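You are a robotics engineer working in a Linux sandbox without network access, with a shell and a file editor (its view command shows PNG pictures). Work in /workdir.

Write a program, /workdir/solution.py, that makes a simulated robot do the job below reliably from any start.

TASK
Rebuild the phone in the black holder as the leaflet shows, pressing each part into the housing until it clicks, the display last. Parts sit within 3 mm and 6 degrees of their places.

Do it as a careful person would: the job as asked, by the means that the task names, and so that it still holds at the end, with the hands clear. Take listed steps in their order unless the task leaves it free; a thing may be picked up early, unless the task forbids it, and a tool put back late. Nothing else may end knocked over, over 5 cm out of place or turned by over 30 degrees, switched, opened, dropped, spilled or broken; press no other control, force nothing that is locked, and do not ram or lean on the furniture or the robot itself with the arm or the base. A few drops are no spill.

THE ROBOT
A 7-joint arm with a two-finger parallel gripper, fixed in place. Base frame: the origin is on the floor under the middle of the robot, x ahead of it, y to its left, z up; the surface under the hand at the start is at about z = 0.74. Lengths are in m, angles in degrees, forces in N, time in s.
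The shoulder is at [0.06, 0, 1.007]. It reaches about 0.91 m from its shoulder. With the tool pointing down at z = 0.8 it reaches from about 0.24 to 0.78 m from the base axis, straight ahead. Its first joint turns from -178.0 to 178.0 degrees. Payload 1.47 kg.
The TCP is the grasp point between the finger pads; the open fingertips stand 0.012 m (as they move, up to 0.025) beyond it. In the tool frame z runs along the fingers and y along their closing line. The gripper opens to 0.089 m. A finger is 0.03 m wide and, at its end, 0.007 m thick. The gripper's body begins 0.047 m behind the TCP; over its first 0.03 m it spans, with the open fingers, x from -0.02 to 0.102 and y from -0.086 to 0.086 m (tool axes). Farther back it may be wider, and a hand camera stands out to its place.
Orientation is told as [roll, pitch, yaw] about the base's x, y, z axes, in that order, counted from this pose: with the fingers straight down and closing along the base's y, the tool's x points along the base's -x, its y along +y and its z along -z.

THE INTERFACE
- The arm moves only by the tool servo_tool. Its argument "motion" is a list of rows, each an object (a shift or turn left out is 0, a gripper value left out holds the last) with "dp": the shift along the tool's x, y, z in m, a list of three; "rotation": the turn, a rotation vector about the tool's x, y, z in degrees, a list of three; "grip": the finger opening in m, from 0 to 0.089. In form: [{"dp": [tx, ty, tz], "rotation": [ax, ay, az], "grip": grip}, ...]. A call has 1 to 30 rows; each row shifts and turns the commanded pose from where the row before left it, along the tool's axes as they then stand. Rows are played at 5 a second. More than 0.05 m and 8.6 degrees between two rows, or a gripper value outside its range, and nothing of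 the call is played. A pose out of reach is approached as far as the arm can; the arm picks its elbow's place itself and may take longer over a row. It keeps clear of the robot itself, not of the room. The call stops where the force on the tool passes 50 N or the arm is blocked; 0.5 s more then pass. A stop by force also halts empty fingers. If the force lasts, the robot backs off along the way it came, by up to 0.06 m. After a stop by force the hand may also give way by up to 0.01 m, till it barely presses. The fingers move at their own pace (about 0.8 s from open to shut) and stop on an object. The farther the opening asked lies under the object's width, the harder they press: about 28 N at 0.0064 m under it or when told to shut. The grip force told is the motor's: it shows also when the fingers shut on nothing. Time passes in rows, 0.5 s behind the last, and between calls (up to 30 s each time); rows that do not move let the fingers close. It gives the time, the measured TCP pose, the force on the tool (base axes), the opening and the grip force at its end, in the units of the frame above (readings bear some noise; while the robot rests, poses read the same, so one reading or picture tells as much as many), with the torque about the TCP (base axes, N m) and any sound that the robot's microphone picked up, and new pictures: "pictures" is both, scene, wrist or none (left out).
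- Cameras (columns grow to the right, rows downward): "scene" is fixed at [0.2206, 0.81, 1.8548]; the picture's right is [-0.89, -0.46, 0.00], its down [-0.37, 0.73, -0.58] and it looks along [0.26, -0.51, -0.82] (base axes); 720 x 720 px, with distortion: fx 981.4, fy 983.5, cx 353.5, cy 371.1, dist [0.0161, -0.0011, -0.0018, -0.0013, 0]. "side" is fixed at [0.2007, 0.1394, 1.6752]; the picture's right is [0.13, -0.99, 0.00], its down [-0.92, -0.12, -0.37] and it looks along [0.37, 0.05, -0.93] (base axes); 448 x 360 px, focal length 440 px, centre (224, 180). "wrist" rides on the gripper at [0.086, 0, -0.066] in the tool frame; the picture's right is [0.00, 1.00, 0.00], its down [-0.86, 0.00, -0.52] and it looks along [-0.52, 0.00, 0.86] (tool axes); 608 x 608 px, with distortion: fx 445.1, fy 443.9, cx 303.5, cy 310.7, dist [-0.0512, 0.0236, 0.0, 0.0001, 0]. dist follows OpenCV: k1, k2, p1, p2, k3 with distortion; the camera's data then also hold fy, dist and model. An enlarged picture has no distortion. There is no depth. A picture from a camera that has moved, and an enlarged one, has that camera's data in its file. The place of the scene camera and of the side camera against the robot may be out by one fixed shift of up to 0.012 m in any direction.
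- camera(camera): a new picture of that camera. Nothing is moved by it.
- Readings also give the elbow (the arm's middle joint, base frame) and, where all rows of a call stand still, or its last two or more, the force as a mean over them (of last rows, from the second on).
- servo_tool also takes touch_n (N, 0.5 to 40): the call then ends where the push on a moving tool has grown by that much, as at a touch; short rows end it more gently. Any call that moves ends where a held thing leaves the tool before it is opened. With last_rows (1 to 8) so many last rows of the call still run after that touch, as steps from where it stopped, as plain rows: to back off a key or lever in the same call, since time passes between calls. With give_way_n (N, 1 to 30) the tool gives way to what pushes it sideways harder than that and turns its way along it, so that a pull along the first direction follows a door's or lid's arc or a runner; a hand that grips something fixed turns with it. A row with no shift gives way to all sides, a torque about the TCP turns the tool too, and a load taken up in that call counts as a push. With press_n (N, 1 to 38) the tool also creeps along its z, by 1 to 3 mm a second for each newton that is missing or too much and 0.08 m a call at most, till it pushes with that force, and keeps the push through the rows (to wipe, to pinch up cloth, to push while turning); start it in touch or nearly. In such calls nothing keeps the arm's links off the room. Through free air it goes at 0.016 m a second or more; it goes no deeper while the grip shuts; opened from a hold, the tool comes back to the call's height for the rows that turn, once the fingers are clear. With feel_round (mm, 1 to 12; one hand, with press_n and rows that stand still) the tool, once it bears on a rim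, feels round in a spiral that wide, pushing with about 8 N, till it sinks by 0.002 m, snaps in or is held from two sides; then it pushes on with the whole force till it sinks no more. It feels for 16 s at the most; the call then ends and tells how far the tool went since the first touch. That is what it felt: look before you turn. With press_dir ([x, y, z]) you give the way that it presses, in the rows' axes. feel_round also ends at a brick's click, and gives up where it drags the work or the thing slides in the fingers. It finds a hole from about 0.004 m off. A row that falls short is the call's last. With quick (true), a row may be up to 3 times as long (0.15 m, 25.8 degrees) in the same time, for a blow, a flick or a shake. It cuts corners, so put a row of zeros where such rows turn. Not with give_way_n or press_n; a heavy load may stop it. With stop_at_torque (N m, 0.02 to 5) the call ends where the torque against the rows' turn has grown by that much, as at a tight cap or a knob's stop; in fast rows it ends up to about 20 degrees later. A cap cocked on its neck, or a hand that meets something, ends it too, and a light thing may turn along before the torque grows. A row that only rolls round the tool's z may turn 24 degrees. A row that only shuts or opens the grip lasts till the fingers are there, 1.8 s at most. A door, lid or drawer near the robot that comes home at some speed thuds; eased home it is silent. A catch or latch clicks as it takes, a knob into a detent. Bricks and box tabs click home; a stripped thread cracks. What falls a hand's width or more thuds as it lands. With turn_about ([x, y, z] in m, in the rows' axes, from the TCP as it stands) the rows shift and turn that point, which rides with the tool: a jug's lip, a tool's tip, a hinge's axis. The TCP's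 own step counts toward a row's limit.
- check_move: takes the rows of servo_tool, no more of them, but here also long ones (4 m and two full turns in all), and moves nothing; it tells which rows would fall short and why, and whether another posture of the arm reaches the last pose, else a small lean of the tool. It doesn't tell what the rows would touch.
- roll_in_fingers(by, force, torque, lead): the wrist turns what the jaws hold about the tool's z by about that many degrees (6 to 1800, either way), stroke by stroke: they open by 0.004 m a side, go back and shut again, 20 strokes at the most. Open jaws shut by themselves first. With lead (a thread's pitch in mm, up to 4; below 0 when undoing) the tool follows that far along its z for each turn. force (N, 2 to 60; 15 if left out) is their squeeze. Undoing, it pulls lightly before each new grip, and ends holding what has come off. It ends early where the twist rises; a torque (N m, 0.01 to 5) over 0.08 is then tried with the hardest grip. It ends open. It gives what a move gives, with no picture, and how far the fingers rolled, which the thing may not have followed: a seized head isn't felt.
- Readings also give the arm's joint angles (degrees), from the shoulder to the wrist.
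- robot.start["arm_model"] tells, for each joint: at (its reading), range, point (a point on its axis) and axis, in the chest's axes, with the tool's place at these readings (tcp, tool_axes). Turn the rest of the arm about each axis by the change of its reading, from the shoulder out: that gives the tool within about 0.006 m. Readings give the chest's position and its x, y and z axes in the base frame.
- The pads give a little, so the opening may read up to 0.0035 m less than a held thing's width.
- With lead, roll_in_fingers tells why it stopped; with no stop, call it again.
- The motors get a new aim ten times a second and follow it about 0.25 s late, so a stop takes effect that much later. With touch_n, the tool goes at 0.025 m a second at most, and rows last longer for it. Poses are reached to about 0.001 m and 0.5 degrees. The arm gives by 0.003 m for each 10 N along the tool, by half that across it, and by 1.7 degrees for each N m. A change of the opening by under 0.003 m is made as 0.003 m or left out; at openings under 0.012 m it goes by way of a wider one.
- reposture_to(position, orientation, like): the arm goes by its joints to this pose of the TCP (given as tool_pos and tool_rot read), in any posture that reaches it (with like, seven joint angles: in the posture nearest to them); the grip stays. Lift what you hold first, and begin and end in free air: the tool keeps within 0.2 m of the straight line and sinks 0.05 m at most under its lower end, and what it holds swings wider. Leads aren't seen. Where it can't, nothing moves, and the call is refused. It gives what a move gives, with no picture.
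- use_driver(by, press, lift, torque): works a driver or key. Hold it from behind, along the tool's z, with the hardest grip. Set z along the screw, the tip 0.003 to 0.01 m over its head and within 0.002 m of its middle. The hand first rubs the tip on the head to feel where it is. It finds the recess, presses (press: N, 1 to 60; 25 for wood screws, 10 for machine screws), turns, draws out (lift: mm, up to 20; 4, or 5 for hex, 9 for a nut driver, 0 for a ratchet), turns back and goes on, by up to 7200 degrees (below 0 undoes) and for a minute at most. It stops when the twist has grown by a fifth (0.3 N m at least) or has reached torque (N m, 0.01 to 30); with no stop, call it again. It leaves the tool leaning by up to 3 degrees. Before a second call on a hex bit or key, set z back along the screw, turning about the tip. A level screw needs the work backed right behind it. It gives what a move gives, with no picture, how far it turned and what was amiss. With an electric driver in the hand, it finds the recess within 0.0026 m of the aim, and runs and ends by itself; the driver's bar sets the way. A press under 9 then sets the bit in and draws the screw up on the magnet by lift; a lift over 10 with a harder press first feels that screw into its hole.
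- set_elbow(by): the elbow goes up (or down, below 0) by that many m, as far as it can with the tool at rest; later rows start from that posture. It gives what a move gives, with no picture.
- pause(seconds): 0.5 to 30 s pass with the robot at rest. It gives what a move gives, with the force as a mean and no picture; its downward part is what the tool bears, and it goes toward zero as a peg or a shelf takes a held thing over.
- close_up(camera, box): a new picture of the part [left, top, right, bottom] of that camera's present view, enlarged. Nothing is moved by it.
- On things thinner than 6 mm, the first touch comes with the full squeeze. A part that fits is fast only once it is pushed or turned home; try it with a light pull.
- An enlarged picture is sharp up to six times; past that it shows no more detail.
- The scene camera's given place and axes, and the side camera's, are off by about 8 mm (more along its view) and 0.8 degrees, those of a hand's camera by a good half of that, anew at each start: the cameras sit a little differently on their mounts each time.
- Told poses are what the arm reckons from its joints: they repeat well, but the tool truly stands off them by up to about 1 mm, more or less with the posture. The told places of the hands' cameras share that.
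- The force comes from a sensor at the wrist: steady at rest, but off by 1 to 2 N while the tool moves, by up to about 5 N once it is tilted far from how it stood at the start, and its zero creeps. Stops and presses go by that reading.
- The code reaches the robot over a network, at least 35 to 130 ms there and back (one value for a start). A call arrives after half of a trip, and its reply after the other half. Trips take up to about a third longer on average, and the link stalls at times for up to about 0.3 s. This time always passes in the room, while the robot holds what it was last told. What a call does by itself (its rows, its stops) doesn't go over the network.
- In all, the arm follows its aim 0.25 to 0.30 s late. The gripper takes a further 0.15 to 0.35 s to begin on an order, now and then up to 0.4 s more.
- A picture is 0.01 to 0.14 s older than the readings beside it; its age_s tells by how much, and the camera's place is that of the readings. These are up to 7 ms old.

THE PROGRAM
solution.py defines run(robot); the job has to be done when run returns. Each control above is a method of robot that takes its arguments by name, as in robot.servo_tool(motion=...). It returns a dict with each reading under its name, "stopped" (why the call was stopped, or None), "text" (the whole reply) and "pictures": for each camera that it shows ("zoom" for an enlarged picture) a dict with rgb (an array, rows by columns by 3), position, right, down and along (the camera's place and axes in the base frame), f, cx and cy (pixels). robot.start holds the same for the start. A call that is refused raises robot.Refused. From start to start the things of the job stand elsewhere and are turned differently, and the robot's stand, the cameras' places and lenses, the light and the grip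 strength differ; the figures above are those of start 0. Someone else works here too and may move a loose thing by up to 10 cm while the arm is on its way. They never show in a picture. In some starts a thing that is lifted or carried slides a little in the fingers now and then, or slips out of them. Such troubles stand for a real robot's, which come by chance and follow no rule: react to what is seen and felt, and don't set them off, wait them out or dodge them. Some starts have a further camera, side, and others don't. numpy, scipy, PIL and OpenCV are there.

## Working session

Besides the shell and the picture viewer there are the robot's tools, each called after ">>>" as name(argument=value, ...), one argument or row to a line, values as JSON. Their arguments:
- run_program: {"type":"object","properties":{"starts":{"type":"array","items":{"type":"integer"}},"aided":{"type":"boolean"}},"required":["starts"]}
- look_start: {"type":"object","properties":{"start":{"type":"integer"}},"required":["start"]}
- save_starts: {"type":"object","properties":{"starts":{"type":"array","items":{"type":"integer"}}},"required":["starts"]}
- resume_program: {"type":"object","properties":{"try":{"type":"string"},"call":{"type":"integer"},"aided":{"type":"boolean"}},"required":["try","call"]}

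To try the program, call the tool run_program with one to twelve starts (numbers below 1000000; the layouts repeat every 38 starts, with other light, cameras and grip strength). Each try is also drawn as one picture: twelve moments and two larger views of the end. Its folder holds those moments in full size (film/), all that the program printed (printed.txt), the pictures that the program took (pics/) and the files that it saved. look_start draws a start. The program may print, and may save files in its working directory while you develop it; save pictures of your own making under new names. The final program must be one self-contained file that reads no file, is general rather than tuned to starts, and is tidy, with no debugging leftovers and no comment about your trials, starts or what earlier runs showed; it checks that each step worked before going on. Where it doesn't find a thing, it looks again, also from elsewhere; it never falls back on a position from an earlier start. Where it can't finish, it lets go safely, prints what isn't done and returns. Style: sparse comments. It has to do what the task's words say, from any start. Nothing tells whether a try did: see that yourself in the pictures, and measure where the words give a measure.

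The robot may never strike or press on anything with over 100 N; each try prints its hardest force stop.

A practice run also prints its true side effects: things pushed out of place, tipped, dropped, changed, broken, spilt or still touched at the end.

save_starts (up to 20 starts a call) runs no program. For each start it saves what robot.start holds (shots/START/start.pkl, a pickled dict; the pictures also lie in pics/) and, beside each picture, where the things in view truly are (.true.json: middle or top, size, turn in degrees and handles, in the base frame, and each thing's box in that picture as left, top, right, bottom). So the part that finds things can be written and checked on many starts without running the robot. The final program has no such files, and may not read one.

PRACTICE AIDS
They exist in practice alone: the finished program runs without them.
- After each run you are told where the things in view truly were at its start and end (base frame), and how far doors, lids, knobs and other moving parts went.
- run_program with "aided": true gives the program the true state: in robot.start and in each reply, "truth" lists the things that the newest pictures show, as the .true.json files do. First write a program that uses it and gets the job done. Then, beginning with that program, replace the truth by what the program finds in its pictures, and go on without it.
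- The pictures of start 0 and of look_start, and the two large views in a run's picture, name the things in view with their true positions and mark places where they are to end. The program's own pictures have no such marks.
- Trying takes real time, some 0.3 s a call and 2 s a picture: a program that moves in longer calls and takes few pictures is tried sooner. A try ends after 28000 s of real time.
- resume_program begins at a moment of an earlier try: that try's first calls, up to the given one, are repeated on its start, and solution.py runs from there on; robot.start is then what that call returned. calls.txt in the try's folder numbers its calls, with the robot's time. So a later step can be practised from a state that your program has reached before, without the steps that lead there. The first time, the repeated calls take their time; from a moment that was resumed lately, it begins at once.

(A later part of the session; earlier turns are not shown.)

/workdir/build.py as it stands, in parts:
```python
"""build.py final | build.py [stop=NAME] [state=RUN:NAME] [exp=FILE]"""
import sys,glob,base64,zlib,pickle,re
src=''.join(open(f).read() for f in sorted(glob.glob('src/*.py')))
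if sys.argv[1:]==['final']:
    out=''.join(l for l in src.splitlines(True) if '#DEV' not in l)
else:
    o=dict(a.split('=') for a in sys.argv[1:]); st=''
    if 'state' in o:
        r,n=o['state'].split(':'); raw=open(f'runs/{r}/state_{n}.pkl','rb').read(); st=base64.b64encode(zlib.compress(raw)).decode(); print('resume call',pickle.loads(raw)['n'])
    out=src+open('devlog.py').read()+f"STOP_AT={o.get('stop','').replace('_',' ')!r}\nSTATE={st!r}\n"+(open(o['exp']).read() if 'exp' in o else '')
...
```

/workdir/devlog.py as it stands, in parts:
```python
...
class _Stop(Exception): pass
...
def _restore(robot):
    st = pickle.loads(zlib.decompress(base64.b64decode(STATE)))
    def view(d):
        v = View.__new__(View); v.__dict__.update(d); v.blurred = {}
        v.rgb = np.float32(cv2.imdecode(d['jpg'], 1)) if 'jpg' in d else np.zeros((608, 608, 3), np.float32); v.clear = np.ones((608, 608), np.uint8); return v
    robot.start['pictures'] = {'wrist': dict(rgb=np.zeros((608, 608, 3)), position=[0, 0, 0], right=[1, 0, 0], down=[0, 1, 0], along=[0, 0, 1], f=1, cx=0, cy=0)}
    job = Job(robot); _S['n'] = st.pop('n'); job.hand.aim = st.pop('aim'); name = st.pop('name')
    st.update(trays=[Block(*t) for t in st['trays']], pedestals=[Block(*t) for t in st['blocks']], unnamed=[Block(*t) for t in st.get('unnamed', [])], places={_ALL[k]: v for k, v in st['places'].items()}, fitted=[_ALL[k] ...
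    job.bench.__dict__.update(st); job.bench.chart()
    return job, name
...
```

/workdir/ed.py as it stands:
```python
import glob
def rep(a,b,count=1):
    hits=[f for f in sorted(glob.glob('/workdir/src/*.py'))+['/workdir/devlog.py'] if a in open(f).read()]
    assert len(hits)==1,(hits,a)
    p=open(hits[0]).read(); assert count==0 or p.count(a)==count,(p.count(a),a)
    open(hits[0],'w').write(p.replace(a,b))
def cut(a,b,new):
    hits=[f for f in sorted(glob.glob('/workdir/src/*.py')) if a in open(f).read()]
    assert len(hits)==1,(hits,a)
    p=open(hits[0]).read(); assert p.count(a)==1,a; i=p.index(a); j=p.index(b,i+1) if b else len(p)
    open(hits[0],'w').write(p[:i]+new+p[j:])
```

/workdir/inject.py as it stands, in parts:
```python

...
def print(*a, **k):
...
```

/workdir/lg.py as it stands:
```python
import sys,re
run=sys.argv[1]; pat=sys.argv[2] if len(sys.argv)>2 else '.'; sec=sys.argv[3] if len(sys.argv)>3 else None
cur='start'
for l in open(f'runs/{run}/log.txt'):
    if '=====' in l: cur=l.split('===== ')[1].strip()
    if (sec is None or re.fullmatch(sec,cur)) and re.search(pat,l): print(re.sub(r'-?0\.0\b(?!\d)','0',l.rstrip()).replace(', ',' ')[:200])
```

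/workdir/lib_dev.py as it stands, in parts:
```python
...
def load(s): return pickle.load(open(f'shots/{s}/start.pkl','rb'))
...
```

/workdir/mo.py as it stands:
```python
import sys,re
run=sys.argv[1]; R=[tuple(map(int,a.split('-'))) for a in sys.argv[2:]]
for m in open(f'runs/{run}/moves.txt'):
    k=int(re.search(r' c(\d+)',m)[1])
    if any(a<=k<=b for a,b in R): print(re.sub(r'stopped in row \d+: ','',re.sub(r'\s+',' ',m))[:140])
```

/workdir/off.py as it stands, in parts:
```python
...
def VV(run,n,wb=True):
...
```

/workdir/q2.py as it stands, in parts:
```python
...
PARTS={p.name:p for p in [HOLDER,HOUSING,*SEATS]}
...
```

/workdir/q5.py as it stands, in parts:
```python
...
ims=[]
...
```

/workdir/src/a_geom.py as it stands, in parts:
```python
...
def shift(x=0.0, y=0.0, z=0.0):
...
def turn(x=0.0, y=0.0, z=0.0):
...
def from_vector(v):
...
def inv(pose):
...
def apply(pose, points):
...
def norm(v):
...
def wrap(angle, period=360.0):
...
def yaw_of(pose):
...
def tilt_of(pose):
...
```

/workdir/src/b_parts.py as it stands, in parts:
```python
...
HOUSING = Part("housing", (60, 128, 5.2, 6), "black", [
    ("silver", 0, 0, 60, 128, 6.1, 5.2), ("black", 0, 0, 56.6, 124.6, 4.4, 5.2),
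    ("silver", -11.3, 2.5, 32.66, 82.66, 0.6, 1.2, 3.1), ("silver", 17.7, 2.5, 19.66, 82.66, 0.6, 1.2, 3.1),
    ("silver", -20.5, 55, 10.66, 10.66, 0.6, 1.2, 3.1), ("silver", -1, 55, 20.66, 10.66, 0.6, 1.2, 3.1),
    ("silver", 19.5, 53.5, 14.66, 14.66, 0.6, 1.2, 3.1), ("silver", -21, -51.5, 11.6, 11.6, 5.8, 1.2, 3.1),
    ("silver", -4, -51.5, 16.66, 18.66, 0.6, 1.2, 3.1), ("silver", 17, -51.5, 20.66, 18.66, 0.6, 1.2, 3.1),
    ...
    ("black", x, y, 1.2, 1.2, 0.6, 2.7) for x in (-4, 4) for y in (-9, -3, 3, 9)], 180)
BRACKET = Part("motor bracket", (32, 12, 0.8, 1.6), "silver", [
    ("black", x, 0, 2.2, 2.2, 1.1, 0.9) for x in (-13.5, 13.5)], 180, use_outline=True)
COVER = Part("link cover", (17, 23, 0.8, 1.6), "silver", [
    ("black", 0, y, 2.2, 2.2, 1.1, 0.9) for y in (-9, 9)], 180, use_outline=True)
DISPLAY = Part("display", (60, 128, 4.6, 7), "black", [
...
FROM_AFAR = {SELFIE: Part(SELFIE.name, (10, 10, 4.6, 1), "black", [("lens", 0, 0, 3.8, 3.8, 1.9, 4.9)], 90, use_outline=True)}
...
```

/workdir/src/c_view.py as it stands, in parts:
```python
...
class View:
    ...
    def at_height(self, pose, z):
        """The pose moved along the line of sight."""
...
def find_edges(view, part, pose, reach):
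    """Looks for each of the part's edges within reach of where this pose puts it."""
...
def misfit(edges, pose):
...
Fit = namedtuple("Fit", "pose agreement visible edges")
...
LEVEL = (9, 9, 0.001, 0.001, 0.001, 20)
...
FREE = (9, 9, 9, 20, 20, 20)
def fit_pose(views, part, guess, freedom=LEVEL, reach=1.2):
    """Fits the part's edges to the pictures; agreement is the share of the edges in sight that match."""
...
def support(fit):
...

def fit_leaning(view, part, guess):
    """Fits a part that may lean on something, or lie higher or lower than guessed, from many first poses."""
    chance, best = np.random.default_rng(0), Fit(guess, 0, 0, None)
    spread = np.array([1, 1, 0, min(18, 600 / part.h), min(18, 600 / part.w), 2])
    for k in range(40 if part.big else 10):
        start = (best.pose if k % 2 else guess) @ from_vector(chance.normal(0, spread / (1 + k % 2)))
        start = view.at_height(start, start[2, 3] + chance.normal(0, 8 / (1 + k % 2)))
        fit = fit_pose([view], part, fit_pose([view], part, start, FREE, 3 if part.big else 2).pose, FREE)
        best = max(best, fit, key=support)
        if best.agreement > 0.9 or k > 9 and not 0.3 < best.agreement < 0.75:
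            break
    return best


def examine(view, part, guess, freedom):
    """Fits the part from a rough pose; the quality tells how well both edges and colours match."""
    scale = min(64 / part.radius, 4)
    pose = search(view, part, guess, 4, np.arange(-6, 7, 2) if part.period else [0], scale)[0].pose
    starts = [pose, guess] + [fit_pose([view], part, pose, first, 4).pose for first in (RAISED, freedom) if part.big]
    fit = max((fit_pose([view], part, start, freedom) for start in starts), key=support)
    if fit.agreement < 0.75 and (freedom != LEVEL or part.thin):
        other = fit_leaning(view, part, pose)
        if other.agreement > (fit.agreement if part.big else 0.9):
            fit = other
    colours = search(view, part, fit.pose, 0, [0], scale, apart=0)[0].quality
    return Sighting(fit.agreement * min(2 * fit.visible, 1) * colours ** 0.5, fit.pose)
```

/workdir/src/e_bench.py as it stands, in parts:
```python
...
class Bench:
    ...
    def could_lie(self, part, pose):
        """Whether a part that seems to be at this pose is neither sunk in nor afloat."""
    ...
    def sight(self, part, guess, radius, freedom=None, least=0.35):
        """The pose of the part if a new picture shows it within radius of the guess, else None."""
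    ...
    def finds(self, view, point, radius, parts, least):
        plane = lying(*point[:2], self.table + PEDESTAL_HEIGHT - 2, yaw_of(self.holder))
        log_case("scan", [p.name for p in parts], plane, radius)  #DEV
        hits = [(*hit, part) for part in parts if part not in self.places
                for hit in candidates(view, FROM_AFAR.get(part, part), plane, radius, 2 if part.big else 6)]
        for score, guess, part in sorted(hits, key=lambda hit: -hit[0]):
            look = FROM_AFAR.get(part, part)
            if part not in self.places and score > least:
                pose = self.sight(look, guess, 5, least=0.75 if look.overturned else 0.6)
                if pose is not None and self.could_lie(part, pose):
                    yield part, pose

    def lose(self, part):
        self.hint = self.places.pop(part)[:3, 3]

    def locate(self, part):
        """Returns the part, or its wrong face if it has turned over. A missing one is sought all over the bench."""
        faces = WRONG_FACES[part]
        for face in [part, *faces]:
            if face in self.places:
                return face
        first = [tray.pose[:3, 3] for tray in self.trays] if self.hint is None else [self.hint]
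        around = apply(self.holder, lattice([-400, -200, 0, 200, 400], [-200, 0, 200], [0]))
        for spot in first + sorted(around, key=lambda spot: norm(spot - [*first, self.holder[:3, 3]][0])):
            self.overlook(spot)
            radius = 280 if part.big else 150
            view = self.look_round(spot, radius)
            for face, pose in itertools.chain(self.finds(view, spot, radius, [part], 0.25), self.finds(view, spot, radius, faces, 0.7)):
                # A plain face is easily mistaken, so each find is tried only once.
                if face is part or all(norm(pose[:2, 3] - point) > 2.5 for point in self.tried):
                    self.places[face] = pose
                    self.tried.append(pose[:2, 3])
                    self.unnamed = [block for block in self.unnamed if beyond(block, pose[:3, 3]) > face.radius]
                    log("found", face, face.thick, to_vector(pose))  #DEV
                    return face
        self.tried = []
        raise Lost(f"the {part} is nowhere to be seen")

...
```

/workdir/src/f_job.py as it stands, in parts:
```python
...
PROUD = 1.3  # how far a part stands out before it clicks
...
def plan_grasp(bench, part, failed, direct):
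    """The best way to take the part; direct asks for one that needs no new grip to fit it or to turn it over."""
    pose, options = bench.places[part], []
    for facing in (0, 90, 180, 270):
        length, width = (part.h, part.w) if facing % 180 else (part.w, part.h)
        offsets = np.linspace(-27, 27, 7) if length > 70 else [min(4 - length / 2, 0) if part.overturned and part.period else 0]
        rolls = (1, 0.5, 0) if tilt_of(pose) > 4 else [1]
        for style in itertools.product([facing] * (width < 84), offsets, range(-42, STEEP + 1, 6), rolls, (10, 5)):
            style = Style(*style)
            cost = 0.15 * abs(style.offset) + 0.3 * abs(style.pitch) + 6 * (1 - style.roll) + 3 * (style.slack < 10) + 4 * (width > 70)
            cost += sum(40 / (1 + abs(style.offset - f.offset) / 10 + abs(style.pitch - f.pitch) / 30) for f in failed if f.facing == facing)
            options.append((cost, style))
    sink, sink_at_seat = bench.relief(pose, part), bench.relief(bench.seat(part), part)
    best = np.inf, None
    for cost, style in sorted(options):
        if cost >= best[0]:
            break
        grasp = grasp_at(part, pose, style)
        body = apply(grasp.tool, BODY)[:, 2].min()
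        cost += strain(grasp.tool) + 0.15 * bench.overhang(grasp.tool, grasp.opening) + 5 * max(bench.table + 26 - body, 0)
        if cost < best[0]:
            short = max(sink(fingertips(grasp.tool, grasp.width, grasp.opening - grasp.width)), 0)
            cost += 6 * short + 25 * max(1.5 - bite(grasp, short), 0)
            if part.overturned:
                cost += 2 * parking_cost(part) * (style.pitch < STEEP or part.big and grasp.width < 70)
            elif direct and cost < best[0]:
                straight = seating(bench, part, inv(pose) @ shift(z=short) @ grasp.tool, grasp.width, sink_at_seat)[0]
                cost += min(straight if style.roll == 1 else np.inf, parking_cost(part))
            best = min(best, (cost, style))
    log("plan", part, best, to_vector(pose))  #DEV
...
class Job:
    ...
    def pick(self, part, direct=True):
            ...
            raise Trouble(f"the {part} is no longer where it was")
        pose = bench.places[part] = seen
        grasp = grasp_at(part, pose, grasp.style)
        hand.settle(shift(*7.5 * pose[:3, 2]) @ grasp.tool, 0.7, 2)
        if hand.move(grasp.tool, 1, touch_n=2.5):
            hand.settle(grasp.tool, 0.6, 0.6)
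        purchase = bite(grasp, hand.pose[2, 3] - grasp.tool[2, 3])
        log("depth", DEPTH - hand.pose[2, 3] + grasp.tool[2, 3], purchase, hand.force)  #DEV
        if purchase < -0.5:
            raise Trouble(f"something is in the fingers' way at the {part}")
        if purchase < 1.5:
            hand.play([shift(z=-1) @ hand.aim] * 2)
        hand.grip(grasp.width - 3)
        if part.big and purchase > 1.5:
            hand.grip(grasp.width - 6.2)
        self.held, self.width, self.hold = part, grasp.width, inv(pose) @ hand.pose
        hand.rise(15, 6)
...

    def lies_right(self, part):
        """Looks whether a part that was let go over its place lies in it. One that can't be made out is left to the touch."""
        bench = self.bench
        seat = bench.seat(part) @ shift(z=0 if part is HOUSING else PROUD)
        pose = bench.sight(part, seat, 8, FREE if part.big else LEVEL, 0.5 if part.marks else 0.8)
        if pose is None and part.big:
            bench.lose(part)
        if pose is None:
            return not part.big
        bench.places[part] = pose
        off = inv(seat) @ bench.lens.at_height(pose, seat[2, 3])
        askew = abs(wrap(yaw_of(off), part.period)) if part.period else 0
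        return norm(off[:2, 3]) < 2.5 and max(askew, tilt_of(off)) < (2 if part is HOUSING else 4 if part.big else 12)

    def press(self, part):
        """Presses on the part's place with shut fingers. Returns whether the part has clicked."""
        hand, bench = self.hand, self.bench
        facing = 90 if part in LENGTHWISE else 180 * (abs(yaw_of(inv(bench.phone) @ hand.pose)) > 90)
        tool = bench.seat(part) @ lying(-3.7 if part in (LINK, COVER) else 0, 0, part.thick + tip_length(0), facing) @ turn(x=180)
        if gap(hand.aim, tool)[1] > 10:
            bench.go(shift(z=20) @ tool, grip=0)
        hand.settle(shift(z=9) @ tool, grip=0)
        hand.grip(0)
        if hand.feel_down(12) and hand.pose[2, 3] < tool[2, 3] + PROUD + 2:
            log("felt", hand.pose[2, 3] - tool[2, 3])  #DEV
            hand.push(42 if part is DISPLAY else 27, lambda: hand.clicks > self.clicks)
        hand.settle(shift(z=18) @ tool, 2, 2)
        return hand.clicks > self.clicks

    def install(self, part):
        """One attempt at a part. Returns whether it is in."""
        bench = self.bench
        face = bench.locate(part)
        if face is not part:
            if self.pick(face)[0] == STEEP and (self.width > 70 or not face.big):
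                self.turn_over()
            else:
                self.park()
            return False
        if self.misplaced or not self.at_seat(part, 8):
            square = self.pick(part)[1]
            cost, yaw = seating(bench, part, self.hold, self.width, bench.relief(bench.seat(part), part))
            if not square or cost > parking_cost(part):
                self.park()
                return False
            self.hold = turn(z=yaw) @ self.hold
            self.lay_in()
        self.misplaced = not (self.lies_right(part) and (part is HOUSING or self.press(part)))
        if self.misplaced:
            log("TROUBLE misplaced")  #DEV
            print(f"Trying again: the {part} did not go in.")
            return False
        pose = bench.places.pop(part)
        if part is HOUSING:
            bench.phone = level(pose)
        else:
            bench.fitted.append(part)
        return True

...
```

```bash
cd /workdir && python lg.py 028_start9 'found|touch|TROUB' 'motor bracket' | sed 's/motor bracket//' | sed -n '3,12p;24,32p' | cut -c1-110;  python q5.py 028_start9 138 145 148 219 222 245 028_start6 79 147
```

```text
[1493 c1092 p211] found  0.8 [607.97 306.66 743.48 0 0 -154.1]
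[1504 c1097 p212] touch 1.03 0.56
[1564 c1143 p219] TROUBLE misplaced
[1570 c1148 p220] TROUBLE the  is not where it was seen
[1596 c1180 p244] found  0.8 [585.92 199.5 756.25 0 0 -90.86]
[1601 c1183 p245] TROUBLE the  is not where it was seen
[1625 c1214 p268] found  0.8 [585.93 199.3 754.91 0 0 -90.78]
[1631 c1217 p269] TROUBLE the  is not where it was seen
[1654 c1248 p292] found  0.8 [586.03 199.56 755.32 0 0 -90.82]
[1660 c1251 p293] TROUBLE the  is not where it was seen
[1904 c1485 p445] touch 0.53 0.48
028_start9 138 ('overturned display link', 15, 2, 0) 0.84 [-1.83  0.09 -1.33  0.67  2.23 -0.26]
028_start9 145 ('overturned display link', 15, 2, 0) 0.62 [ 0.35 -0.38  1.47  0.19 -3.2  -0.36]
028_start9 148 ('display link', 15, 2, 1) 0.81 [-0.57  0.4   2.2   0.    0.   -0.12]
028_start9 219 ('motor bracket', 32, 0.8, 2) 0.34 [ 2.39 -3.39 -0.   -0.   -0.    0.23]
028_start9 222 ('motor bracket', 32, 0.8, 2) 0.31 [ 0.02 -3.12 -1.11  0.   -0.   -0.08]
028_start9 245 ('motor bracket', 32, 0.8, 2) 0.36 [ 2.36  7.53 -3.08  0.   -0.   -0.33]
028_start6 79 ('selfie camera', 10, 4.6, 0) 0.42 [-21.21 -10.     5.93   0.     0.   -32.88]
028_start6 147 ('loudspeaker', 20, 4.6, 1) 0.7 [ 0.1  -0.03  0.    0.   -0.    0.08]
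```

View /workdir/m.png

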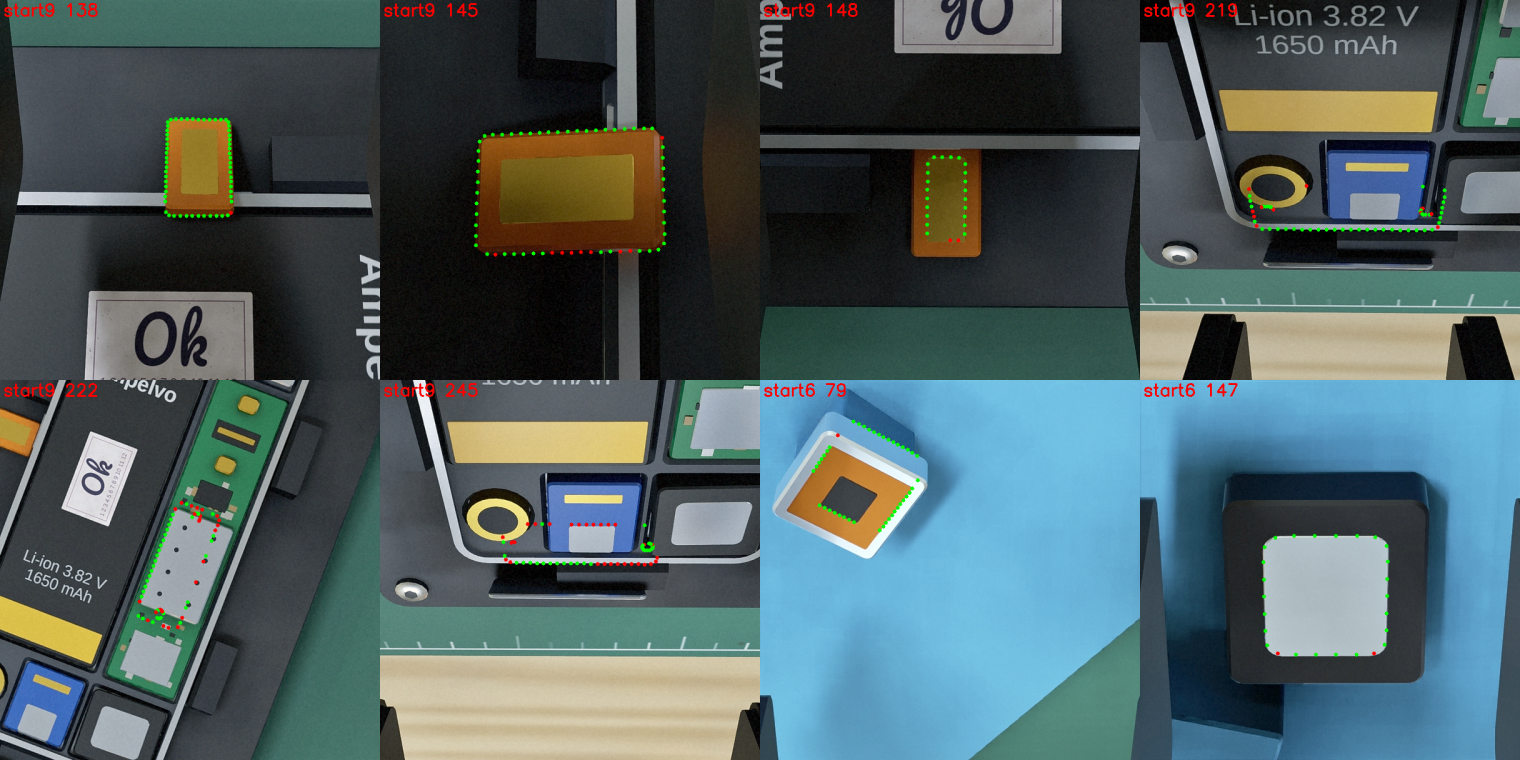

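```bash
cd /workdir && python lg.py 028_start9 . 'motor bracket' | sed 's/motor bracket//' | sed -n '14,30p' | cut -c1-100; python mo.py 028_start9 1104-1108 1127-1133; python lg.py 028_start6 'depth|plan|TROUB|put' 'link cover' | sed 's/link cover//' | cut -c1-100 | tail -16
```

```text
[1499 c1095 p212] sight  [[0.99 [-0.83 1.04 0.42 0 0 0.05]]]
[1504 c1097 p212] touch 1.03 0.56
[1504 c1098 p212] plan  [73.06 [270 0 -24 1 10]] [608.55 307.35 744.94 0 0 -154.05]
[1507 c1101 p213] sight  [[0.52 [0.17 -0.79 0 0 0 0.24]]]
[1511 c1103 p213] depth 2.05 0.46 [0.4 0 1.2]
[1515 c1107 p214] sight  [[0.46 [0.09 -20.81 10.35 -7.84 -0.15 -0.72]]]
[1522 c1111 p215] phone [0.34 -0.03 0.22 0 0 -0.42] 0.88 0.58
[1522 c1112 p216] sight  [[0.51 [-2.6 0.41 0 0 0 -1.45]]]
[1522 c1112 p216] over [-2.9 -0.02 15.76 0.1 0.18 0.65]
[1533 c1121 p217] sight  [[0.47 [-0.14 -1.33 0 0 0 3.56]]]
[1533 c1121 p217] over [-0.04 -1.09 13.93 -0.2 -0.09 0.07]
[1537 c1125 p218] sight  [[0.48 [-0.07 0.39 0 0 0 -0.66]]]
[1537 c1125 p218] over [-0.3 0.43 13.88 -0.1 0.27 0]
[1539 c1126 p218] put [-0.4 0 12.35 -0.2 0.27 0]
[1542 c1129 p219] sight  [[0.33 [2.31 -3.42 0 0 0 0.03]] [0.32 [3.76 -3.42 0 0 0 0.18]] [0.34 [2.39 
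[1554 c1135 p219] felt -0.28
[1562 c1141 p219] push [0.09 0.56 1.0 -0.77 0.05 0.2] [-7.31 -3.37 25.8] False
[1511.9 c1104] [609.1 306.6 771.6] tip 744.56 tw 87 F [ 0. -0.4 2.9] g 41.6 0.8 [ 35 48 3 80 -30 60 -63] 
[1513.5 c1105] [608.6 307.1 772.5] tip 744.52 tw 87 F [-0.05 -0.22 3.93] g 30.8 4.6 [ 35 48 3 80 -30 60 -63] 
[1514.7 c1106] [608.1 306.9 785.5] tip 757.55 tw 87 F [ 0.5 -0.1 0.1] g 30.8 3.9 [ 35 47 3 81 -30 61 -63] 
[1515.7 c1108] [608.2 306.9 795.6] tip 767.61 tw 87 F [ 0.4 -0.1 0.5] g 30.8 3.9 [ 35 46 3 80 -30 62 -64] 
[1540.5 c1127] [586.3 199.9 789.7] tip 762.06 tw -21 F [-0.12 -0.27 0.33] g 36.0 0.0 [21 49 -5 72 11 82 13] 
[1541.7 c1128] [586.7 199.7 801.6] tip 773.97 tw -21 F [-0.1 -0.1 0.2] g 36.0 0.0 [21 48 -5 72 11 83 13] 
[1542.9 c1130] [586.6 199.4 809.7] tip 782.07 tw -21 F [ 0.1 -0.1 0. ] g 36.0 0.1 [21 48 -5 72 11 84 14] 
[1547.3 c1131] [608.3 202.6 807.3] tip 783.62 tw 69 F [ 0.1 -0.1 0. ] g 0.0 22.0 [ 13 33 9 99 -7 48 -65] 
[1548.5 c1132] [608. 202.2 803.9] tip 780.24 tw 69 F [ 0.08 -0.15 0.08] g 0.0 21.7 [ 13 33 9 100 -7 48 -65] 
[1549.7 c1133] [607.1 201.8 793.4] tip 769.74 tw 69 F [-0.02 -0.36 0.23] g 0.0 21.7 [ 13 34 9 100 -7 46 -64] 
[1330 c997 p205] TROUBLE the  slipped out
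[1348 c1012 p206] TROUBLE misplaced
[1348 c1012 p206] plan  [84.07 [180 0 60 1 5]] [640.21 170.7 760.56 0 0 -90.18]
[1355 c1017 p207] TROUBLE the  is not where it was seen
[1364 c1023 p209] plan  [100.58 [0 0 42 1 10]] [628.67 200.33 760.04 0 0 -93.36]
[1377 c1029 p210] plan  [64.68 [0 0 42 1 10]] [628.95 200.53 761.26 0 0 -93.23]
[1382 c1034 p211] depth 1.19 0.14 [2.5 -0.4 0.9]
[1387 c1037 p211] TROUBLE the  slipped out
[1397 c1043 p213] plan  [106.47 [90 0 18 1 10]] [624.73 200.5 760.24 0 0 -92.27]
[1409 c1049 p214] plan  [94.16 [90 0 18 1 10]] [625.32 200.32 760.66 0 0 -92.37]
[1414 c1054 p215] depth 0.81 -0.9 [0.7 -0.2 0.8]
[1414 c1054 p215] TROUBLE something is in the fingers' way at the 
[1417 c1056 p215] plan  [97.03 [180 0 -30 1 10]] [625.42 200.41 760.66 0 0 -92.32]
[1429 c1063 p216] plan  [87.17 [180 0 -30 1 10]] [625.35 200.09 761.0 0 0 -92.6]
[1435 c1068 p217] depth 1.18 -0.24 [2.1 -0.7 1.0]
[1449 c1083 p222] put [0.77 -0.01 0.51 0 -0.1 -0.01]
```

```bash
cd /workdir && python build.py state=026_start0:motor_bracket stop=display
```

```text
resume call 462
```

>>> resume_program(
  try="026_start0",
  call=462,
  aided=true,
)

```text
start 0: the program ran to its end; ended at 581 s after 0 calls; force stops 0; side effects: none; picture: runs/029_start0/film.png
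truly, at the start (base frame, m): phone housing middle [0.67, 0.32, 0.755], turned -88.0 degrees; main board middle [0.675, 0.475, 0.754], turned -88.0 degrees; flat battery middle [0.436, 0.208, 0.742], turned -168.0 degrees; main camera middle [0.665, -0.041, 0.754], turned -79.0 degrees; earpiece middle [0.595, -0.047, 0.754], turned -89.0 degrees; selfie camera middle [0.67, -0.095, 0.754], turned -90.0 degrees; loudspeaker middle [0.503, 0.025, 0.754], turned -80.0 degrees; charging module middle [0.51, -0.044, 0.754], turned -91.0 degrees; vibration motor middle [0.6, -0.102, 0.754], turned -85.0 degrees; shield can middle [0.545, 0.31, 0.753], turned -86.0 degrees; display link middle [0.545, 0.365, 0.753], turned -95.0 degrees; link cover middle [0.545, 0.42, 0.752], turned -87.0 degrees; motor bracket middle [0.545, 0.48, 0.752], turned -94.0 degrees; display panel middle [0.628, 0.038, 0.752], turned -87.0 degrees; green wide plug middle [0.432, -0.363, 0.744], turned -90.0 degrees; small parts board middle [0.588, -0.027, 0.746], turned -85.0 degrees
truly, at the end (base frame, m): phone housing middle [0.61, 0.19, 0.757], turned -90.0 degrees; main board middle [0.612, 0.173, 0.758], turned -90.0 degrees; flat battery middle [0.612, 0.202, 0.758], turned -90.0 degrees; main camera middle [0.663, 0.171, 0.758], turned 90.0 degrees; earpiece middle [0.665, 0.191, 0.758], turned 89.0 degrees; selfie camera middle [0.665, 0.211, 0.758], turned -90.0 degrees; loudspeaker middle [0.558, 0.173, 0.758], turned 90.0 degrees; charging module middle [0.558, 0.194, 0.758], turned -90.0 degrees; vibration motor middle [0.558, 0.211, 0.758], turned 11.0 degrees; shield can middle [0.604, 0.173, 0.76], turned -92.0 degrees; display link middle [0.64, 0.173, 0.759], turned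 -87.0 degrees; link cover middle [0.545, 0.42, 0.752], turned -87.0 degrees; motor bracket middle [0.545, 0.48, 0.752], turned -94.0 degrees; display panel middle [0.628, 0.038, 0.752], turned -87.0 degrees; small parts board middle [0.588, -0.027, 0.746], turned -85.0 degrees; large parts board middle [0.625, 0.395, 0.746], turned -90.0 degrees
CRASH                                                                                         ~~~~~~~~~~~^^^^^^^^^
TypeError: 'list' object is not callable
```

```bash
cd /workdir && python - <<'E'
from ed import *
rep("for t in st['blocks']]","for t in st.pop('blocks')]")
cut('def fit_leaning(','def examine(','''def fit_leaning(view, part, guess, rise):
    """Fits a part that may lean, and lie higher or lower than guessed by about rise, from many first poses."""
    chance, best = np.random.default_rng(0), Fit(guess, 0, 0, None)
    spread = np.array([1, 1, 0, min(18, 600 / part.h), min(18, 600 / part.w), 2])
    freedom = (*FREE[:2], rise, *FREE[3:])
    for k in range(40 if part.big else 10):
        start = (best.pose if k % 2 else guess) @ from_vector(chance.normal(0, spread / (1 + k % 2)))
        start = view.at_height(start, start[2, 3] + chance.normal(0, rise / (1 + k % 2)))
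        fit = fit_pose([view], part, fit_pose([view], part, start, freedom, 3 if part.big else 2).pose, freedom)
        best = max(best, fit, key=support)
        if best.agreement > 0.9 or k > 9 and not 0.3 < best.agreement < 0.75:
            break
    return best


''')
rep('''fit_leaning(view, part, pose)
        if other.agreement > (fit.agreement if part.big else 0.9):''','''fit_leaning(view, part, pose, freedom[2])
        if support(other) > support(fit) and (part.big or other.agreement > 0.85):''')
rep('''                if pose is not None and self.could_lie(part, pose):
                    yield part, pose
''','''                if pose is not None and self.could_lie(part, pose):
                    yield part, pose

    def is_upright(self, part, pose):
        """Whether a part whose outline was found at this pose shows its marks after all."""
        look = FROM_AFAR.get(part, part)
        return any(self.sight(look, pose @ turn(z=yaw), 4, FREE, 0.6) is not None for yaw in (0, 180))
''')
rep('''for point in self.tried):
''','''for point in self.tried):
                    if face is faces[0] and self.is_upright(part, pose):
                        face = part
''')
rep("if face is faces[0] and","if face in faces[:1] and")
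rep('''        offsets = np.linspace(-27, 27, 7) if length > 70 else [min(4 - length / 2, 0) if part.overturned and part.period else 0]
''','''        end = max(length / 2 - 4, 0) * (part.period > 0)
        offsets = np.linspace(-27, 27, 7) if length > 70 else {-end, 0, end}
''')
rep('''            cost = 0.15 * abs(style.offset) + 0.3''','''            cost = (0.15 if length > 70 else 1) * abs(style.offset + end * part.overturned)
            cost += 0.3''')
rep('''        if cost < best[0]:
            short''','''        eye = apply(inv(pose) @ grasp.tool, bench.camera[:3, 3])
        cost += 100 * max(0.5 - eye[2] / norm(eye), 0)
        if cost < best[0]:
            short''')
rep("if purchase < -0.5:","if purchase < -1:")
cut('    def lies_right(self','    def press(','''    def make_fast(self, part):
        """Checks that a part lies in its place and presses it home. Returns whether that worked."""
        bench = self.bench
        seat = bench.seat(part) @ shift(z=0 if part is HOUSING else PROUD)
        pose = bench.sight(part, seat, 8, FREE if part.big else LEVEL, 0.5 if part.marks else 0.8)
        if pose is None:
            # A small dark part may be there all the same.
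            if not part.big and self.press(part):
                return True
            bench.lose(part)
            return False
        bench.places[part] = pose
        off = inv(seat) @ bench.lens.at_height(pose, seat[2, 3])
        askew = abs(wrap(yaw_of(off), part.period)) if part.period else 0
        if norm(off[:2, 3]) > 2.5 or max(askew, tilt_of(off)) > (2 if part is HOUSING else 4 if part.big else 12):
            return False
        return part is HOUSING or self.press(part)

''')
rep("not (self.lies_right(part) and (part is HOUSING or self.press(part)))","not self.make_fast(part)")
E
python build.py state=026_start0:motor_bracket stop=display
```

```text
resume call 462
```

>>> resume_program(
  try="026_start0",
  call=462,
  aided=true,
)

```text
start 0: the program ran to its end; ended at 675 s after 72 calls; force stops 0; side effects: none; picture: runs/030_start0/film.png
truly, at the start (base frame, m): phone housing middle [0.67, 0.32, 0.755], turned -88.0 degrees; main board middle [0.675, 0.475, 0.754], turned -88.0 degrees; flat battery middle [0.436, 0.208, 0.742], turned -168.0 degrees; main camera middle [0.665, -0.041, 0.754], turned -79.0 degrees; earpiece middle [0.595, -0.047, 0.754], turned -89.0 degrees; selfie camera middle [0.67, -0.095, 0.754], turned -90.0 degrees; loudspeaker middle [0.503, 0.025, 0.754], turned -80.0 degrees; charging module middle [0.51, -0.044, 0.754], turned -91.0 degrees; vibration motor middle [0.6, -0.102, 0.754], turned -85.0 degrees; shield can middle [0.545, 0.31, 0.753], turned -86.0 degrees; display link middle [0.545, 0.365, 0.753], turned -95.0 degrees; link cover middle [0.545, 0.42, 0.752], turned -87.0 degrees; motor bracket middle [0.545, 0.48, 0.752], turned -94.0 degrees; display panel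 middle [0.628, 0.038, 0.752], turned -87.0 degrees; green wide plug middle [0.432, -0.363, 0.744], turned -90.0 degrees; small parts board middle [0.588, -0.027, 0.746], turned -85.0 degrees
truly, at the end (base frame, m): phone housing middle [0.61, 0.19, 0.757], turned -90.0 degrees; main board middle [0.613, 0.173, 0.758], turned -90.0 degrees; flat battery middle [0.613, 0.202, 0.758], turned -90.0 degrees; main camera middle [0.664, 0.171, 0.758], turned 90.0 degrees; earpiece middle [0.665, 0.191, 0.758], turned 89.0 degrees; selfie camera middle [0.665, 0.211, 0.758], turned -90.0 degrees; loudspeaker middle [0.559, 0.173, 0.758], turned 90.0 degrees; charging module middle [0.559, 0.194, 0.758], turned -90.0 degrees; vibration motor middle [0.559, 0.211, 0.758], turned 11.0 degrees; shield can middle [0.605, 0.173, 0.76], turned -92.0 degrees; display link middle [0.641, 0.173, 0.759], turned -87.0 degrees; link cover middle [0.641, 0.173, 0.761], turned -89.0 degrees; motor bracket middle [0.559, 0.201, 0.76], turned 91.0 degrees; display panel middle [0.628, 0.038, 0.752], turned -87.0 degrees; small parts board middle [0.588, -0.027, 0.746], turned -85.0 degrees; large parts board middle [0.625, 0.395, 0.746], turned -90.0 degrees
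```

```bash
cd /workdir && python - <<'E'
from q2 import *
run='030_start0'
for n in range(1,20):
    try: c=pickle.load(open(f'runs/{run}/c{n}.pkl','rb'))
    except: continue
    v=VV(run,n); p=PARTS[c[1]]; a=examine(v,p,c[2],c[4]); l=fit_pose([v],p,c[2],LEVEL)
    t=[t for t in v.truth if t['name']==p.name] if v.truth else None
    print(n,p,'%.2f %.2f'%(a.quality,l.agreement),c[2][:3,3],a.pose[:3,3],'%.1f'%tilt_of(a.pose),t and (np.multiply(t[0]['centre'],1000),t[0].get('tilt')))
E
python q5.py 030_start0 3 5 10 12
```

```text
1 motor bracket 0.95 0.69 [544.03 479.89 751.18] [544.7  479.45 752.56] 0.0 (array([545., 480., 752.]), 0)
2 motor bracket 0.95 0.99 [544.73 479.79 752.11] [544.74 479.88 752.11] 0.0 (array([545., 480., 752.]), 0)
3 motor bracket 0.83 0.91 [544.74 480.18 766.81] [544.75 480.23 766.81] 0.0 (array([545., 480., 767.]), 0)
5 motor bracket 0.86 0.87 [556.85 202.21 767.51] [556.48 202.61 767.51] 0.2 (array([557., 203., 768.]), 0)
6 motor bracket 0.88 0.91 [557.67 201.39 766.11] [557.33 200.97 766.11] 0.2 (array([558., 202., 766.]), 0)
7 motor bracket 0.97 0.98 [557.43 201.27 766.41] [557.64 201.58 766.41] 0.2 (array([559., 202., 767.]), 0)
8 motor bracket 0.90 0.89 [557.54 201.5  761.37] [558.03 201.21 761.37] 0.0 (array([559., 202., 761.]), 0)
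9 link cover 0.96 0.88 [544.19 419.84 750.79] [544.14 419.56 752.26] 0.0 (array([545., 420., 752.]), 0)
10 link cover 0.77 0.77 [544.14 419.49 752.17] [543.91 419.75 752.17] 0.0 (array([545., 420., 752.]), 0)
11 link cover 0.37 0.44 [544.01 419.05 766.87] [543.5  418.07 766.87] 0.0 (array([544., 419., 768.]), 3)
13 link cover 0.87 0.38 [639.75 173.3  767.87] [639.93 172.69 767.98] 3.5 (array([641., 174., 769.]), 3)
14 link cover 0.88 0.41 [640.01 172.79 765.98] [639.72 172.61 765.97] 3.4 (array([641., 174., 767.]), 3)
15 link cover 0.80 0.80 [639.79 172.6  761.63] [639.74 171.63 761.63] 0.0 (array([641., 172., 762.]), 0)
030_start0 3 ('motor bracket', 32, 0.8, 2) 0.83 [-0.05  0.01  0.   -0.    0.   -0.03]
030_start0 5 ('motor bracket', 32, 0.8, 2) 0.86 [-0.39 -0.37 -0.    0.    0.    0.04]
030_start0 10 ('link cover', 17, 0.8, 2) 0.77 [-0.28 -0.22  0.   -0.   -0.   -0.01]
```

View /workdir/m.png

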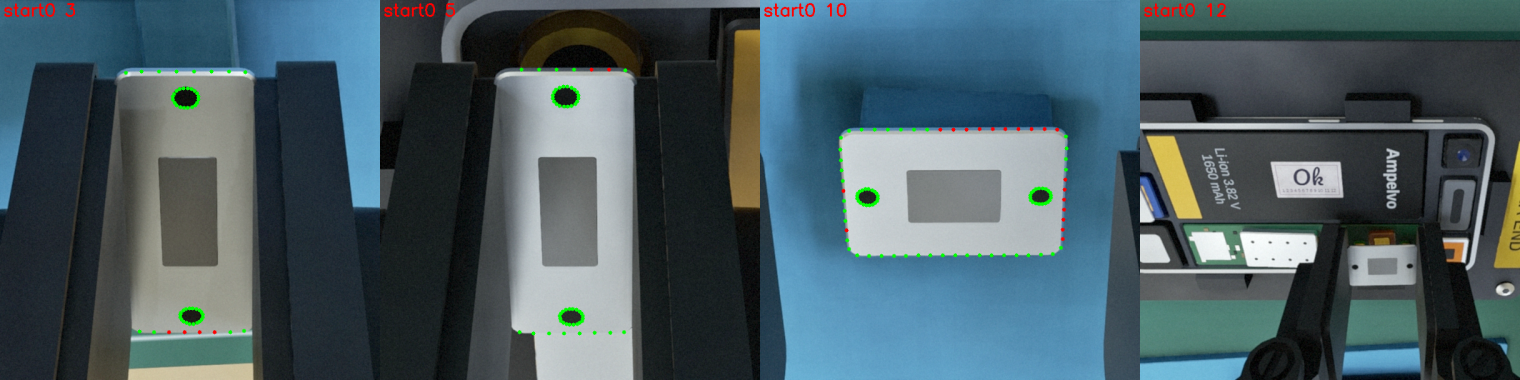

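```bash
cd /workdir && python - <<'E'
from ed import *
rep('''    ("black", x, 0, 2.2, 2.2, 1.1, 0.9) for x in (-13.5, 13.5)], 180''','''    ("silver", 0, 0, 12.8, 5.4, 0.2, 0.85), *[("black", x, 0, 2.2, 2.2, 1.1, 0.9) for x in (-13.5, 13.5)]], 180''')
rep('''    ("black", 0, y, 2.2, 2.2, 1.1, 0.9) for y in (-9, 9)], 180''','''    ("silver", 0, 0, 6.8, 10.35, 0.2, 0.85), *[("black", 0, y, 2.2, 2.2, 1.1, 0.9) for y in (-9, 9)]], 180''')
E
python - <<'E'
from q2 import *
C=pickle.load(open('cases.pkl','rb'))
for p in (BRACKET,COVER):
  for st in ('far','first','second','hand','hand2','laid'):
    prof=[]
    for run,n,s,name,q in [c for c in C if c[3]==p.name and c[2]==st and (c[4]>.6 or st!='far')]:
        v=VV(run,n); c=pickle.load(open(f'runs/{run}/c{n}.pkl','rb')); a=examine(v,p,c[2],c[4]); e=find_edges(v,p,a.pose,0.8); r=misfit(e,a.pose); E=p.edges[e.index]
        prof.append([a.quality,(abs(r[E[:,9]==0])<.15).sum()]+[np.median(np.r_[r[(E[:,9]==0)&(E[:,2:4]@n>.99)],0]) for n in ([1,0],[-1,0],[0,1],[0,-1])])
    print(p,st,np.min(prof,0)[:2],np.median(prof,0))
E
```

```text
motor bracket far [ 0.91 20.  ] [ 0.94 20.   -0.45 -0.52  0.03  0.02]
motor bracket first [0.73 2.  ] [ 0.79 10.   -0.21 -0.29  0.14  0.16]
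motor bracket second [0.67 3.  ] [ 0.73 10.   -0.24 -0.28  0.14  0.16]
motor bracket hand [ 0.32 12.  ] [ 0.58 17.5  -0.17 -0.3   0.1   0.14]
motor bracket hand2 [ 0.45 12.  ] [ 0.58 19.5  -0.23 -0.27  0.12  0.13]
motor bracket laid [0.61 1.  ] [ 0.7   4.5  -0.15 -0.27  0.16  0.16]
link cover far [0.87 0.  ] [ 0.88  3.   -0.29 -0.38  0.15  0.17]
link cover first [0.61 0.  ] [ 0.82  3.   -0.18 -0.16  0.3   0.31]
link cover second [0.54 0.  ] [ 0.73  0.   -0.16 -0.17  0.3   0.31]
link cover hand [0.37 0.  ] [ 0.46  4.   -0.23 -0.19  0.26  0.17]
link cover hand2 [0.3 0. ] [ 0.54  5.   -0.21 -0.16  0.26  0.19]
link cover laid [0.64 0.  ] [ 0.76  1.   -0.16 -0.21  0.3   0.29]
```

```bash
cd /workdir && python - <<'E'
from ed import *
rep("12.8, 5.4, 0.2","13.4, 5.05, 0.2"); rep("6.8, 10.35, 0.2","7.15, 9.7, 0.2")
E
python q2.py far,first,second,hand,hand2,laid | grep -E 'brack|cover' | tr '|' '\n'; python build.py exp=inject.py
```

```text
motor bracke 
far q0.59/1.00 d0.2/3.1 t0
first q0.87/0.94 d0.7/2.0 t0
second q0.86/0.92 d0.2/0.4 t0
hand q0.33/0.84 d0.8/1.3 t6
hand2 q0.37/0.83 d0.4/1.2 t5
laid q0.83/0.93 d0.7/1.1 t0
link cover   
far q0.97/0.99 d0.2/0.7 t0
first q0.84/0.98 d0.5/1.4 t0
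second q0.75/0.91 d0.2/0.3 t0
hand q0.51/0.86 d1.3/3.6 t9
hand2 q0.51/0.87 d0.3/1.1 t6
laid q0.84/0.97 d0.4/2.5 t0
```

>>> run_program(
  starts=[10,12,13,15],
)

```text
start 10: the program ran to its end; ended at 521 s after 364 calls; force stops 0; side effects: none; picture: runs/031_start10/film.png
truly, at the start (base frame, m): phone housing middle [0.713, 0.057, 0.755], turned -90.0 degrees; main board middle [0.723, 0.211, 0.754], turned -90.0 degrees; flat battery middle [0.609, 0.293, 0.744], turned 7.0 degrees; main camera middle [0.637, -0.302, 0.754], turned -93.0 degrees; earpiece middle [0.568, -0.291, 0.754], turned -103.0 degrees; selfie camera middle [0.628, -0.356, 0.754], turned -104.0 degrees; loudspeaker middle [0.497, -0.198, 0.754], turned -94.0 degrees; charging module middle [0.486, -0.267, 0.754], turned -105.0 degrees; vibration motor middle [0.559, -0.345, 0.754], turned -99.0 degrees; shield can middle [0.587, 0.05, 0.753], turned -88.0 degrees; display link middle [0.589, 0.105, 0.753], turned -97.0 degrees; link cover middle [0.591, 0.16, 0.752], turned -89.0 degrees; motor bracket middle [0.593, 0.22, 0.752], turned -96.0 degrees; display panel middle [0.621, -0.216, 0.752], turned -101.0 degrees; small parts board middle [0.566, -0.27, 0.746], turned -99.0 degrees; large parts board middle [0.67, 0.133, 0.746], turned -92.0 degrees
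truly, at the end (base frame, m): phone housing middle [0.686, 0.008, 0.753], turned -92.0 degrees; main board middle [0.722, 0.213, 0.754], turned -90.0 degrees; flat battery middle [0.46, -0.079, 0.742], turned -30.0 degrees; main camera middle [0.637, -0.302, 0.754], turned -93.0 degrees; earpiece middle [0.568, -0.291, 0.754], turned -103.0 degrees; selfie camera middle [0.628, -0.356, 0.754], turned -104.0 degrees; loudspeaker middle [0.497, -0.198, 0.754], turned -94.0 degrees; charging module middle [0.486, -0.267, 0.754], turned -105.0 degrees; vibration motor middle [0.559, -0.345, 0.754], turned -99.0 degrees; shield can middle [0.588, 0.052, 0.753], turned -88.0 degrees; display link middle [0.589, 0.107, 0.753], turned -97.0 degrees; link cover middle [0.591, 0.162, 0.752], turned -89.0 degrees; motor bracket middle [0.593, 0.222, 0.752], turned -96.0 degrees; display panel middle [0.621, -0.216, 0.752], turned -101.0 degrees; large parts board middle [0.67, 0.135, 0.746], turned -92.0 degrees; phone leaflet middle [0.921, -0.009, 0.873], turned -90.0 degrees
FAILED (housing,)

start 12: the program ran to its end; ended at 1728 s after 1301 calls; force stops 0; side effects: none; picture: runs/031_start12/film.png
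truly, at the start (base frame, m): phone housing middle [0.639, 0.13, 0.755], turned -112.0 degrees; main board middle [0.708, 0.269, 0.754], turned -112.0 degrees; flat battery middle [0.627, 0.303, 0.751], turned 41.0 degrees; main camera middle [0.712, -0.229, 0.754], turned -98.0 degrees; earpiece middle [0.644, -0.212, 0.754], turned -108.0 degrees; selfie camera middle [0.698, -0.282, 0.754], turned -109.0 degrees; loudspeaker middle [0.581, -0.113, 0.754], turned -99.0 degrees; charging module middle [0.564, -0.181, 0.754], turned -110.0 degrees; vibration motor middle [0.63, -0.265, 0.754], turned -104.0 degrees; shield can middle [0.521, 0.173, 0.753], turned -110.0 degrees; display link middle [0.544, 0.223, 0.753], turned -119.0 degrees; link cover middle [0.567, 0.273, 0.752], turned -111.0 degrees; motor bracket middle [0.591, 0.327, 0.753], turned -118.0 degrees; display panel middle [0.703, -0.142, 0.752], turned -106.0 degrees; phone clip middle [0.616, 0.438, 0.788], turned -90.0 degrees; large parts board middle [0.629, 0.217, 0.746], turned -114.0 degrees
truly, at the end (base frame, m): phone housing middle [0.71, -0.009, 0.757], turned -90.0 degrees; main board middle [0.712, -0.027, 0.758], turned -90.0 degrees; flat battery middle [0.712, 0.002, 0.758], turned -90.0 degrees; loudspeaker middle [0.658, -0.026, 0.758], turned 90.0 degrees; charging module middle [0.658, -0.005, 0.758], turned -88.0 degrees; shield can middle [0.704, -0.027, 0.76], turned 90.0 degrees; link cover middle [0.74, -0.027, 0.761], turned -90.0 degrees; motor bracket middle [0.658, 0.002, 0.76], turned 91.0 degrees; display panel middle [0.71, -0.009, 0.762], turned -90.0 degrees; small parts board middle [0.644, -0.191, 0.746], turned -104.0 degrees; large parts board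 middle [0.629, 0.217, 0.746], turned -114.0 degrees; phone leaflet middle [1.004, -0.115, 0.873], turned -90.0 degrees
FAILED (vibration motor,)

start 13: the program ran to its end; ended at 3991 s after 2841 calls; force stops 0; side effects: none; picture: runs/031_start13/film.png
truly, at the start (base frame, m): phone housing middle [0.371, -0.614, 0.755], turned -178.0 degrees; main board middle [0.526, -0.619, 0.754], turned -178.0 degrees; flat battery middle [0.541, -0.411, 0.744], turned -131.0 degrees; main camera middle [-0.011, -0.608, 0.754], turned 178.0 degrees; earpiece middle [-0.002, -0.538, 0.754], turned 168.0 degrees; selfie camera middle [-0.066, -0.6, 0.754], turned 167.0 degrees; loudspeaker middle [0.089, -0.465, 0.754], turned 177.0 degrees; charging module middle [0.019, -0.456, 0.754], turned 166.0 degrees; vibration motor middle [-0.056, -0.531, 0.754], turned 172.0 degrees; shield can middle [0.361, -0.489, 0.753], turned -176.0 degrees; display link middle [0.416, -0.489, 0.753], turned 175.0 degrees; link cover middle [0.471, -0.489, 0.752], turned -177.0 degrees; motor bracket middle [0.531, -0.489, 0.752], turned 176.0 degrees; display panel middle [0.074, -0.589, 0.752], turned 170.0 degrees; small parts board middle [0.019, -0.536, 0.746], turned 172.0 degrees
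truly, at the end (base frame, m): phone housing middle [0.24, -0.56, 0.757], turned -180.0 degrees; main board middle [0.223, -0.563, 0.758], turned -180.0 degrees; flat battery middle [0.252, -0.563, 0.758], turned -180.0 degrees; main camera middle [0.22, -0.614, 0.763], turned -9.0 degrees; earpiece middle [0.229, -0.613, 0.76], turned 0.0 degrees; selfie camera middle [0.243, -0.616, 0.758], turned -179.0 degrees; loudspeaker middle [0.223, -0.509, 0.758], turned 180.0 degrees; charging module middle [0.244, -0.509, 0.758], turned -179.0 degrees; shield can middle [0.223, -0.555, 0.76], turned -179.0 degrees; link cover middle [0.223, -0.591, 0.761], turned 0.0 degrees; motor bracket middle [0.251, -0.509, 0.76], turned -180.0 degrees; display panel middle [0.103, -0.577, 0.746], turned 172.0 degrees; small parts board middle [-0.007, -0.533, 0.746], turned 171.0 degrees; phone leaflet middle [0.242, -0.854, 0.873], turned 180.0 degrees; large parts board middle [0.446, -0.569, 0.746], turned -180.0 degrees
FAILED (selfie camera,)
FAILED (earpiece,)
FAILED (main camera,)
FAILED (display,)

start 15: the program ran to its end; ended at 2597 s after 1787 calls; force stops 0; side effects: none; picture: runs/031_start15/film.png
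truly, at the start (base frame, m): phone housing middle [0.586, 0.235, 0.755], turned -111.0 degrees; main board middle [0.651, 0.375, 0.754], turned -111.0 degrees; flat battery middle [0.469, 0.385, 0.746], turned 18.0 degrees; main camera middle [0.682, -0.178, 0.754], turned -92.0 degrees; earpiece middle [0.613, -0.169, 0.754], turned -102.0 degrees; selfie camera middle [0.675, -0.233, 0.754], turned -103.0 degrees; loudspeaker middle [0.54, -0.077, 0.754], turned -93.0 degrees; charging module middle [0.53, -0.147, 0.754], turned -104.0 degrees; vibration motor middle [0.605, -0.223, 0.754], turned -98.0 degrees; shield can middle [0.467, 0.275, 0.753], turned -109.0 degrees; display link middle [0.489, 0.326, 0.753], turned -118.0 degrees; link cover middle [0.51, 0.376, 0.752], turned -110.0 degrees; motor bracket middle [0.534, 0.431, 0.752], turned -117.0 degrees; display panel middle [0.664, -0.093, 0.752], turned -100.0 degrees; small parts board middle [0.611, -0.148, 0.746], turned -98.0 degrees; green wide plug middle [0.432, -0.463, 0.744], turned -90.0 degrees
truly, at the end (base frame, m): phone housing middle [0.61, 0.09, 0.757], turned -90.0 degrees; main board middle [0.613, 0.073, 0.758], turned -90.0 degrees; flat battery middle [0.613, 0.102, 0.758], turned -90.0 degrees; main camera middle [0.664, 0.071, 0.758], turned 0.0 degrees; earpiece middle [0.665, 0.091, 0.758], turned 90.0 degrees; selfie camera middle [0.665, 0.111, 0.758], turned 91.0 degrees; loudspeaker middle [0.559, 0.073, 0.758], turned -89.0 degrees; charging module middle [0.559, 0.094, 0.758], turned -90.0 degrees; vibration motor middle [0.559, 0.111, 0.758], turned -34.0 degrees; shield can middle [0.605, 0.073, 0.76], turned -90.0 degrees; display link middle [0.536,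 0.27, 0.745], turned -125.0 degrees; link cover middle [0.641, 0.073, 0.761], turned -93.0 degrees; motor bracket middle [0.559, 0.101, 0.76], turned -89.0 degrees; display panel middle [0.643, 0.004, 0.742], turned -93.0 degrees; small parts board middle [0.611, -0.148, 0.746], turned -98.0 degrees; phone leaflet middle [0.904, 0.11, 0.873], turned -90.0 degrees
FAILED (display link,)
FAILED (display,)
```

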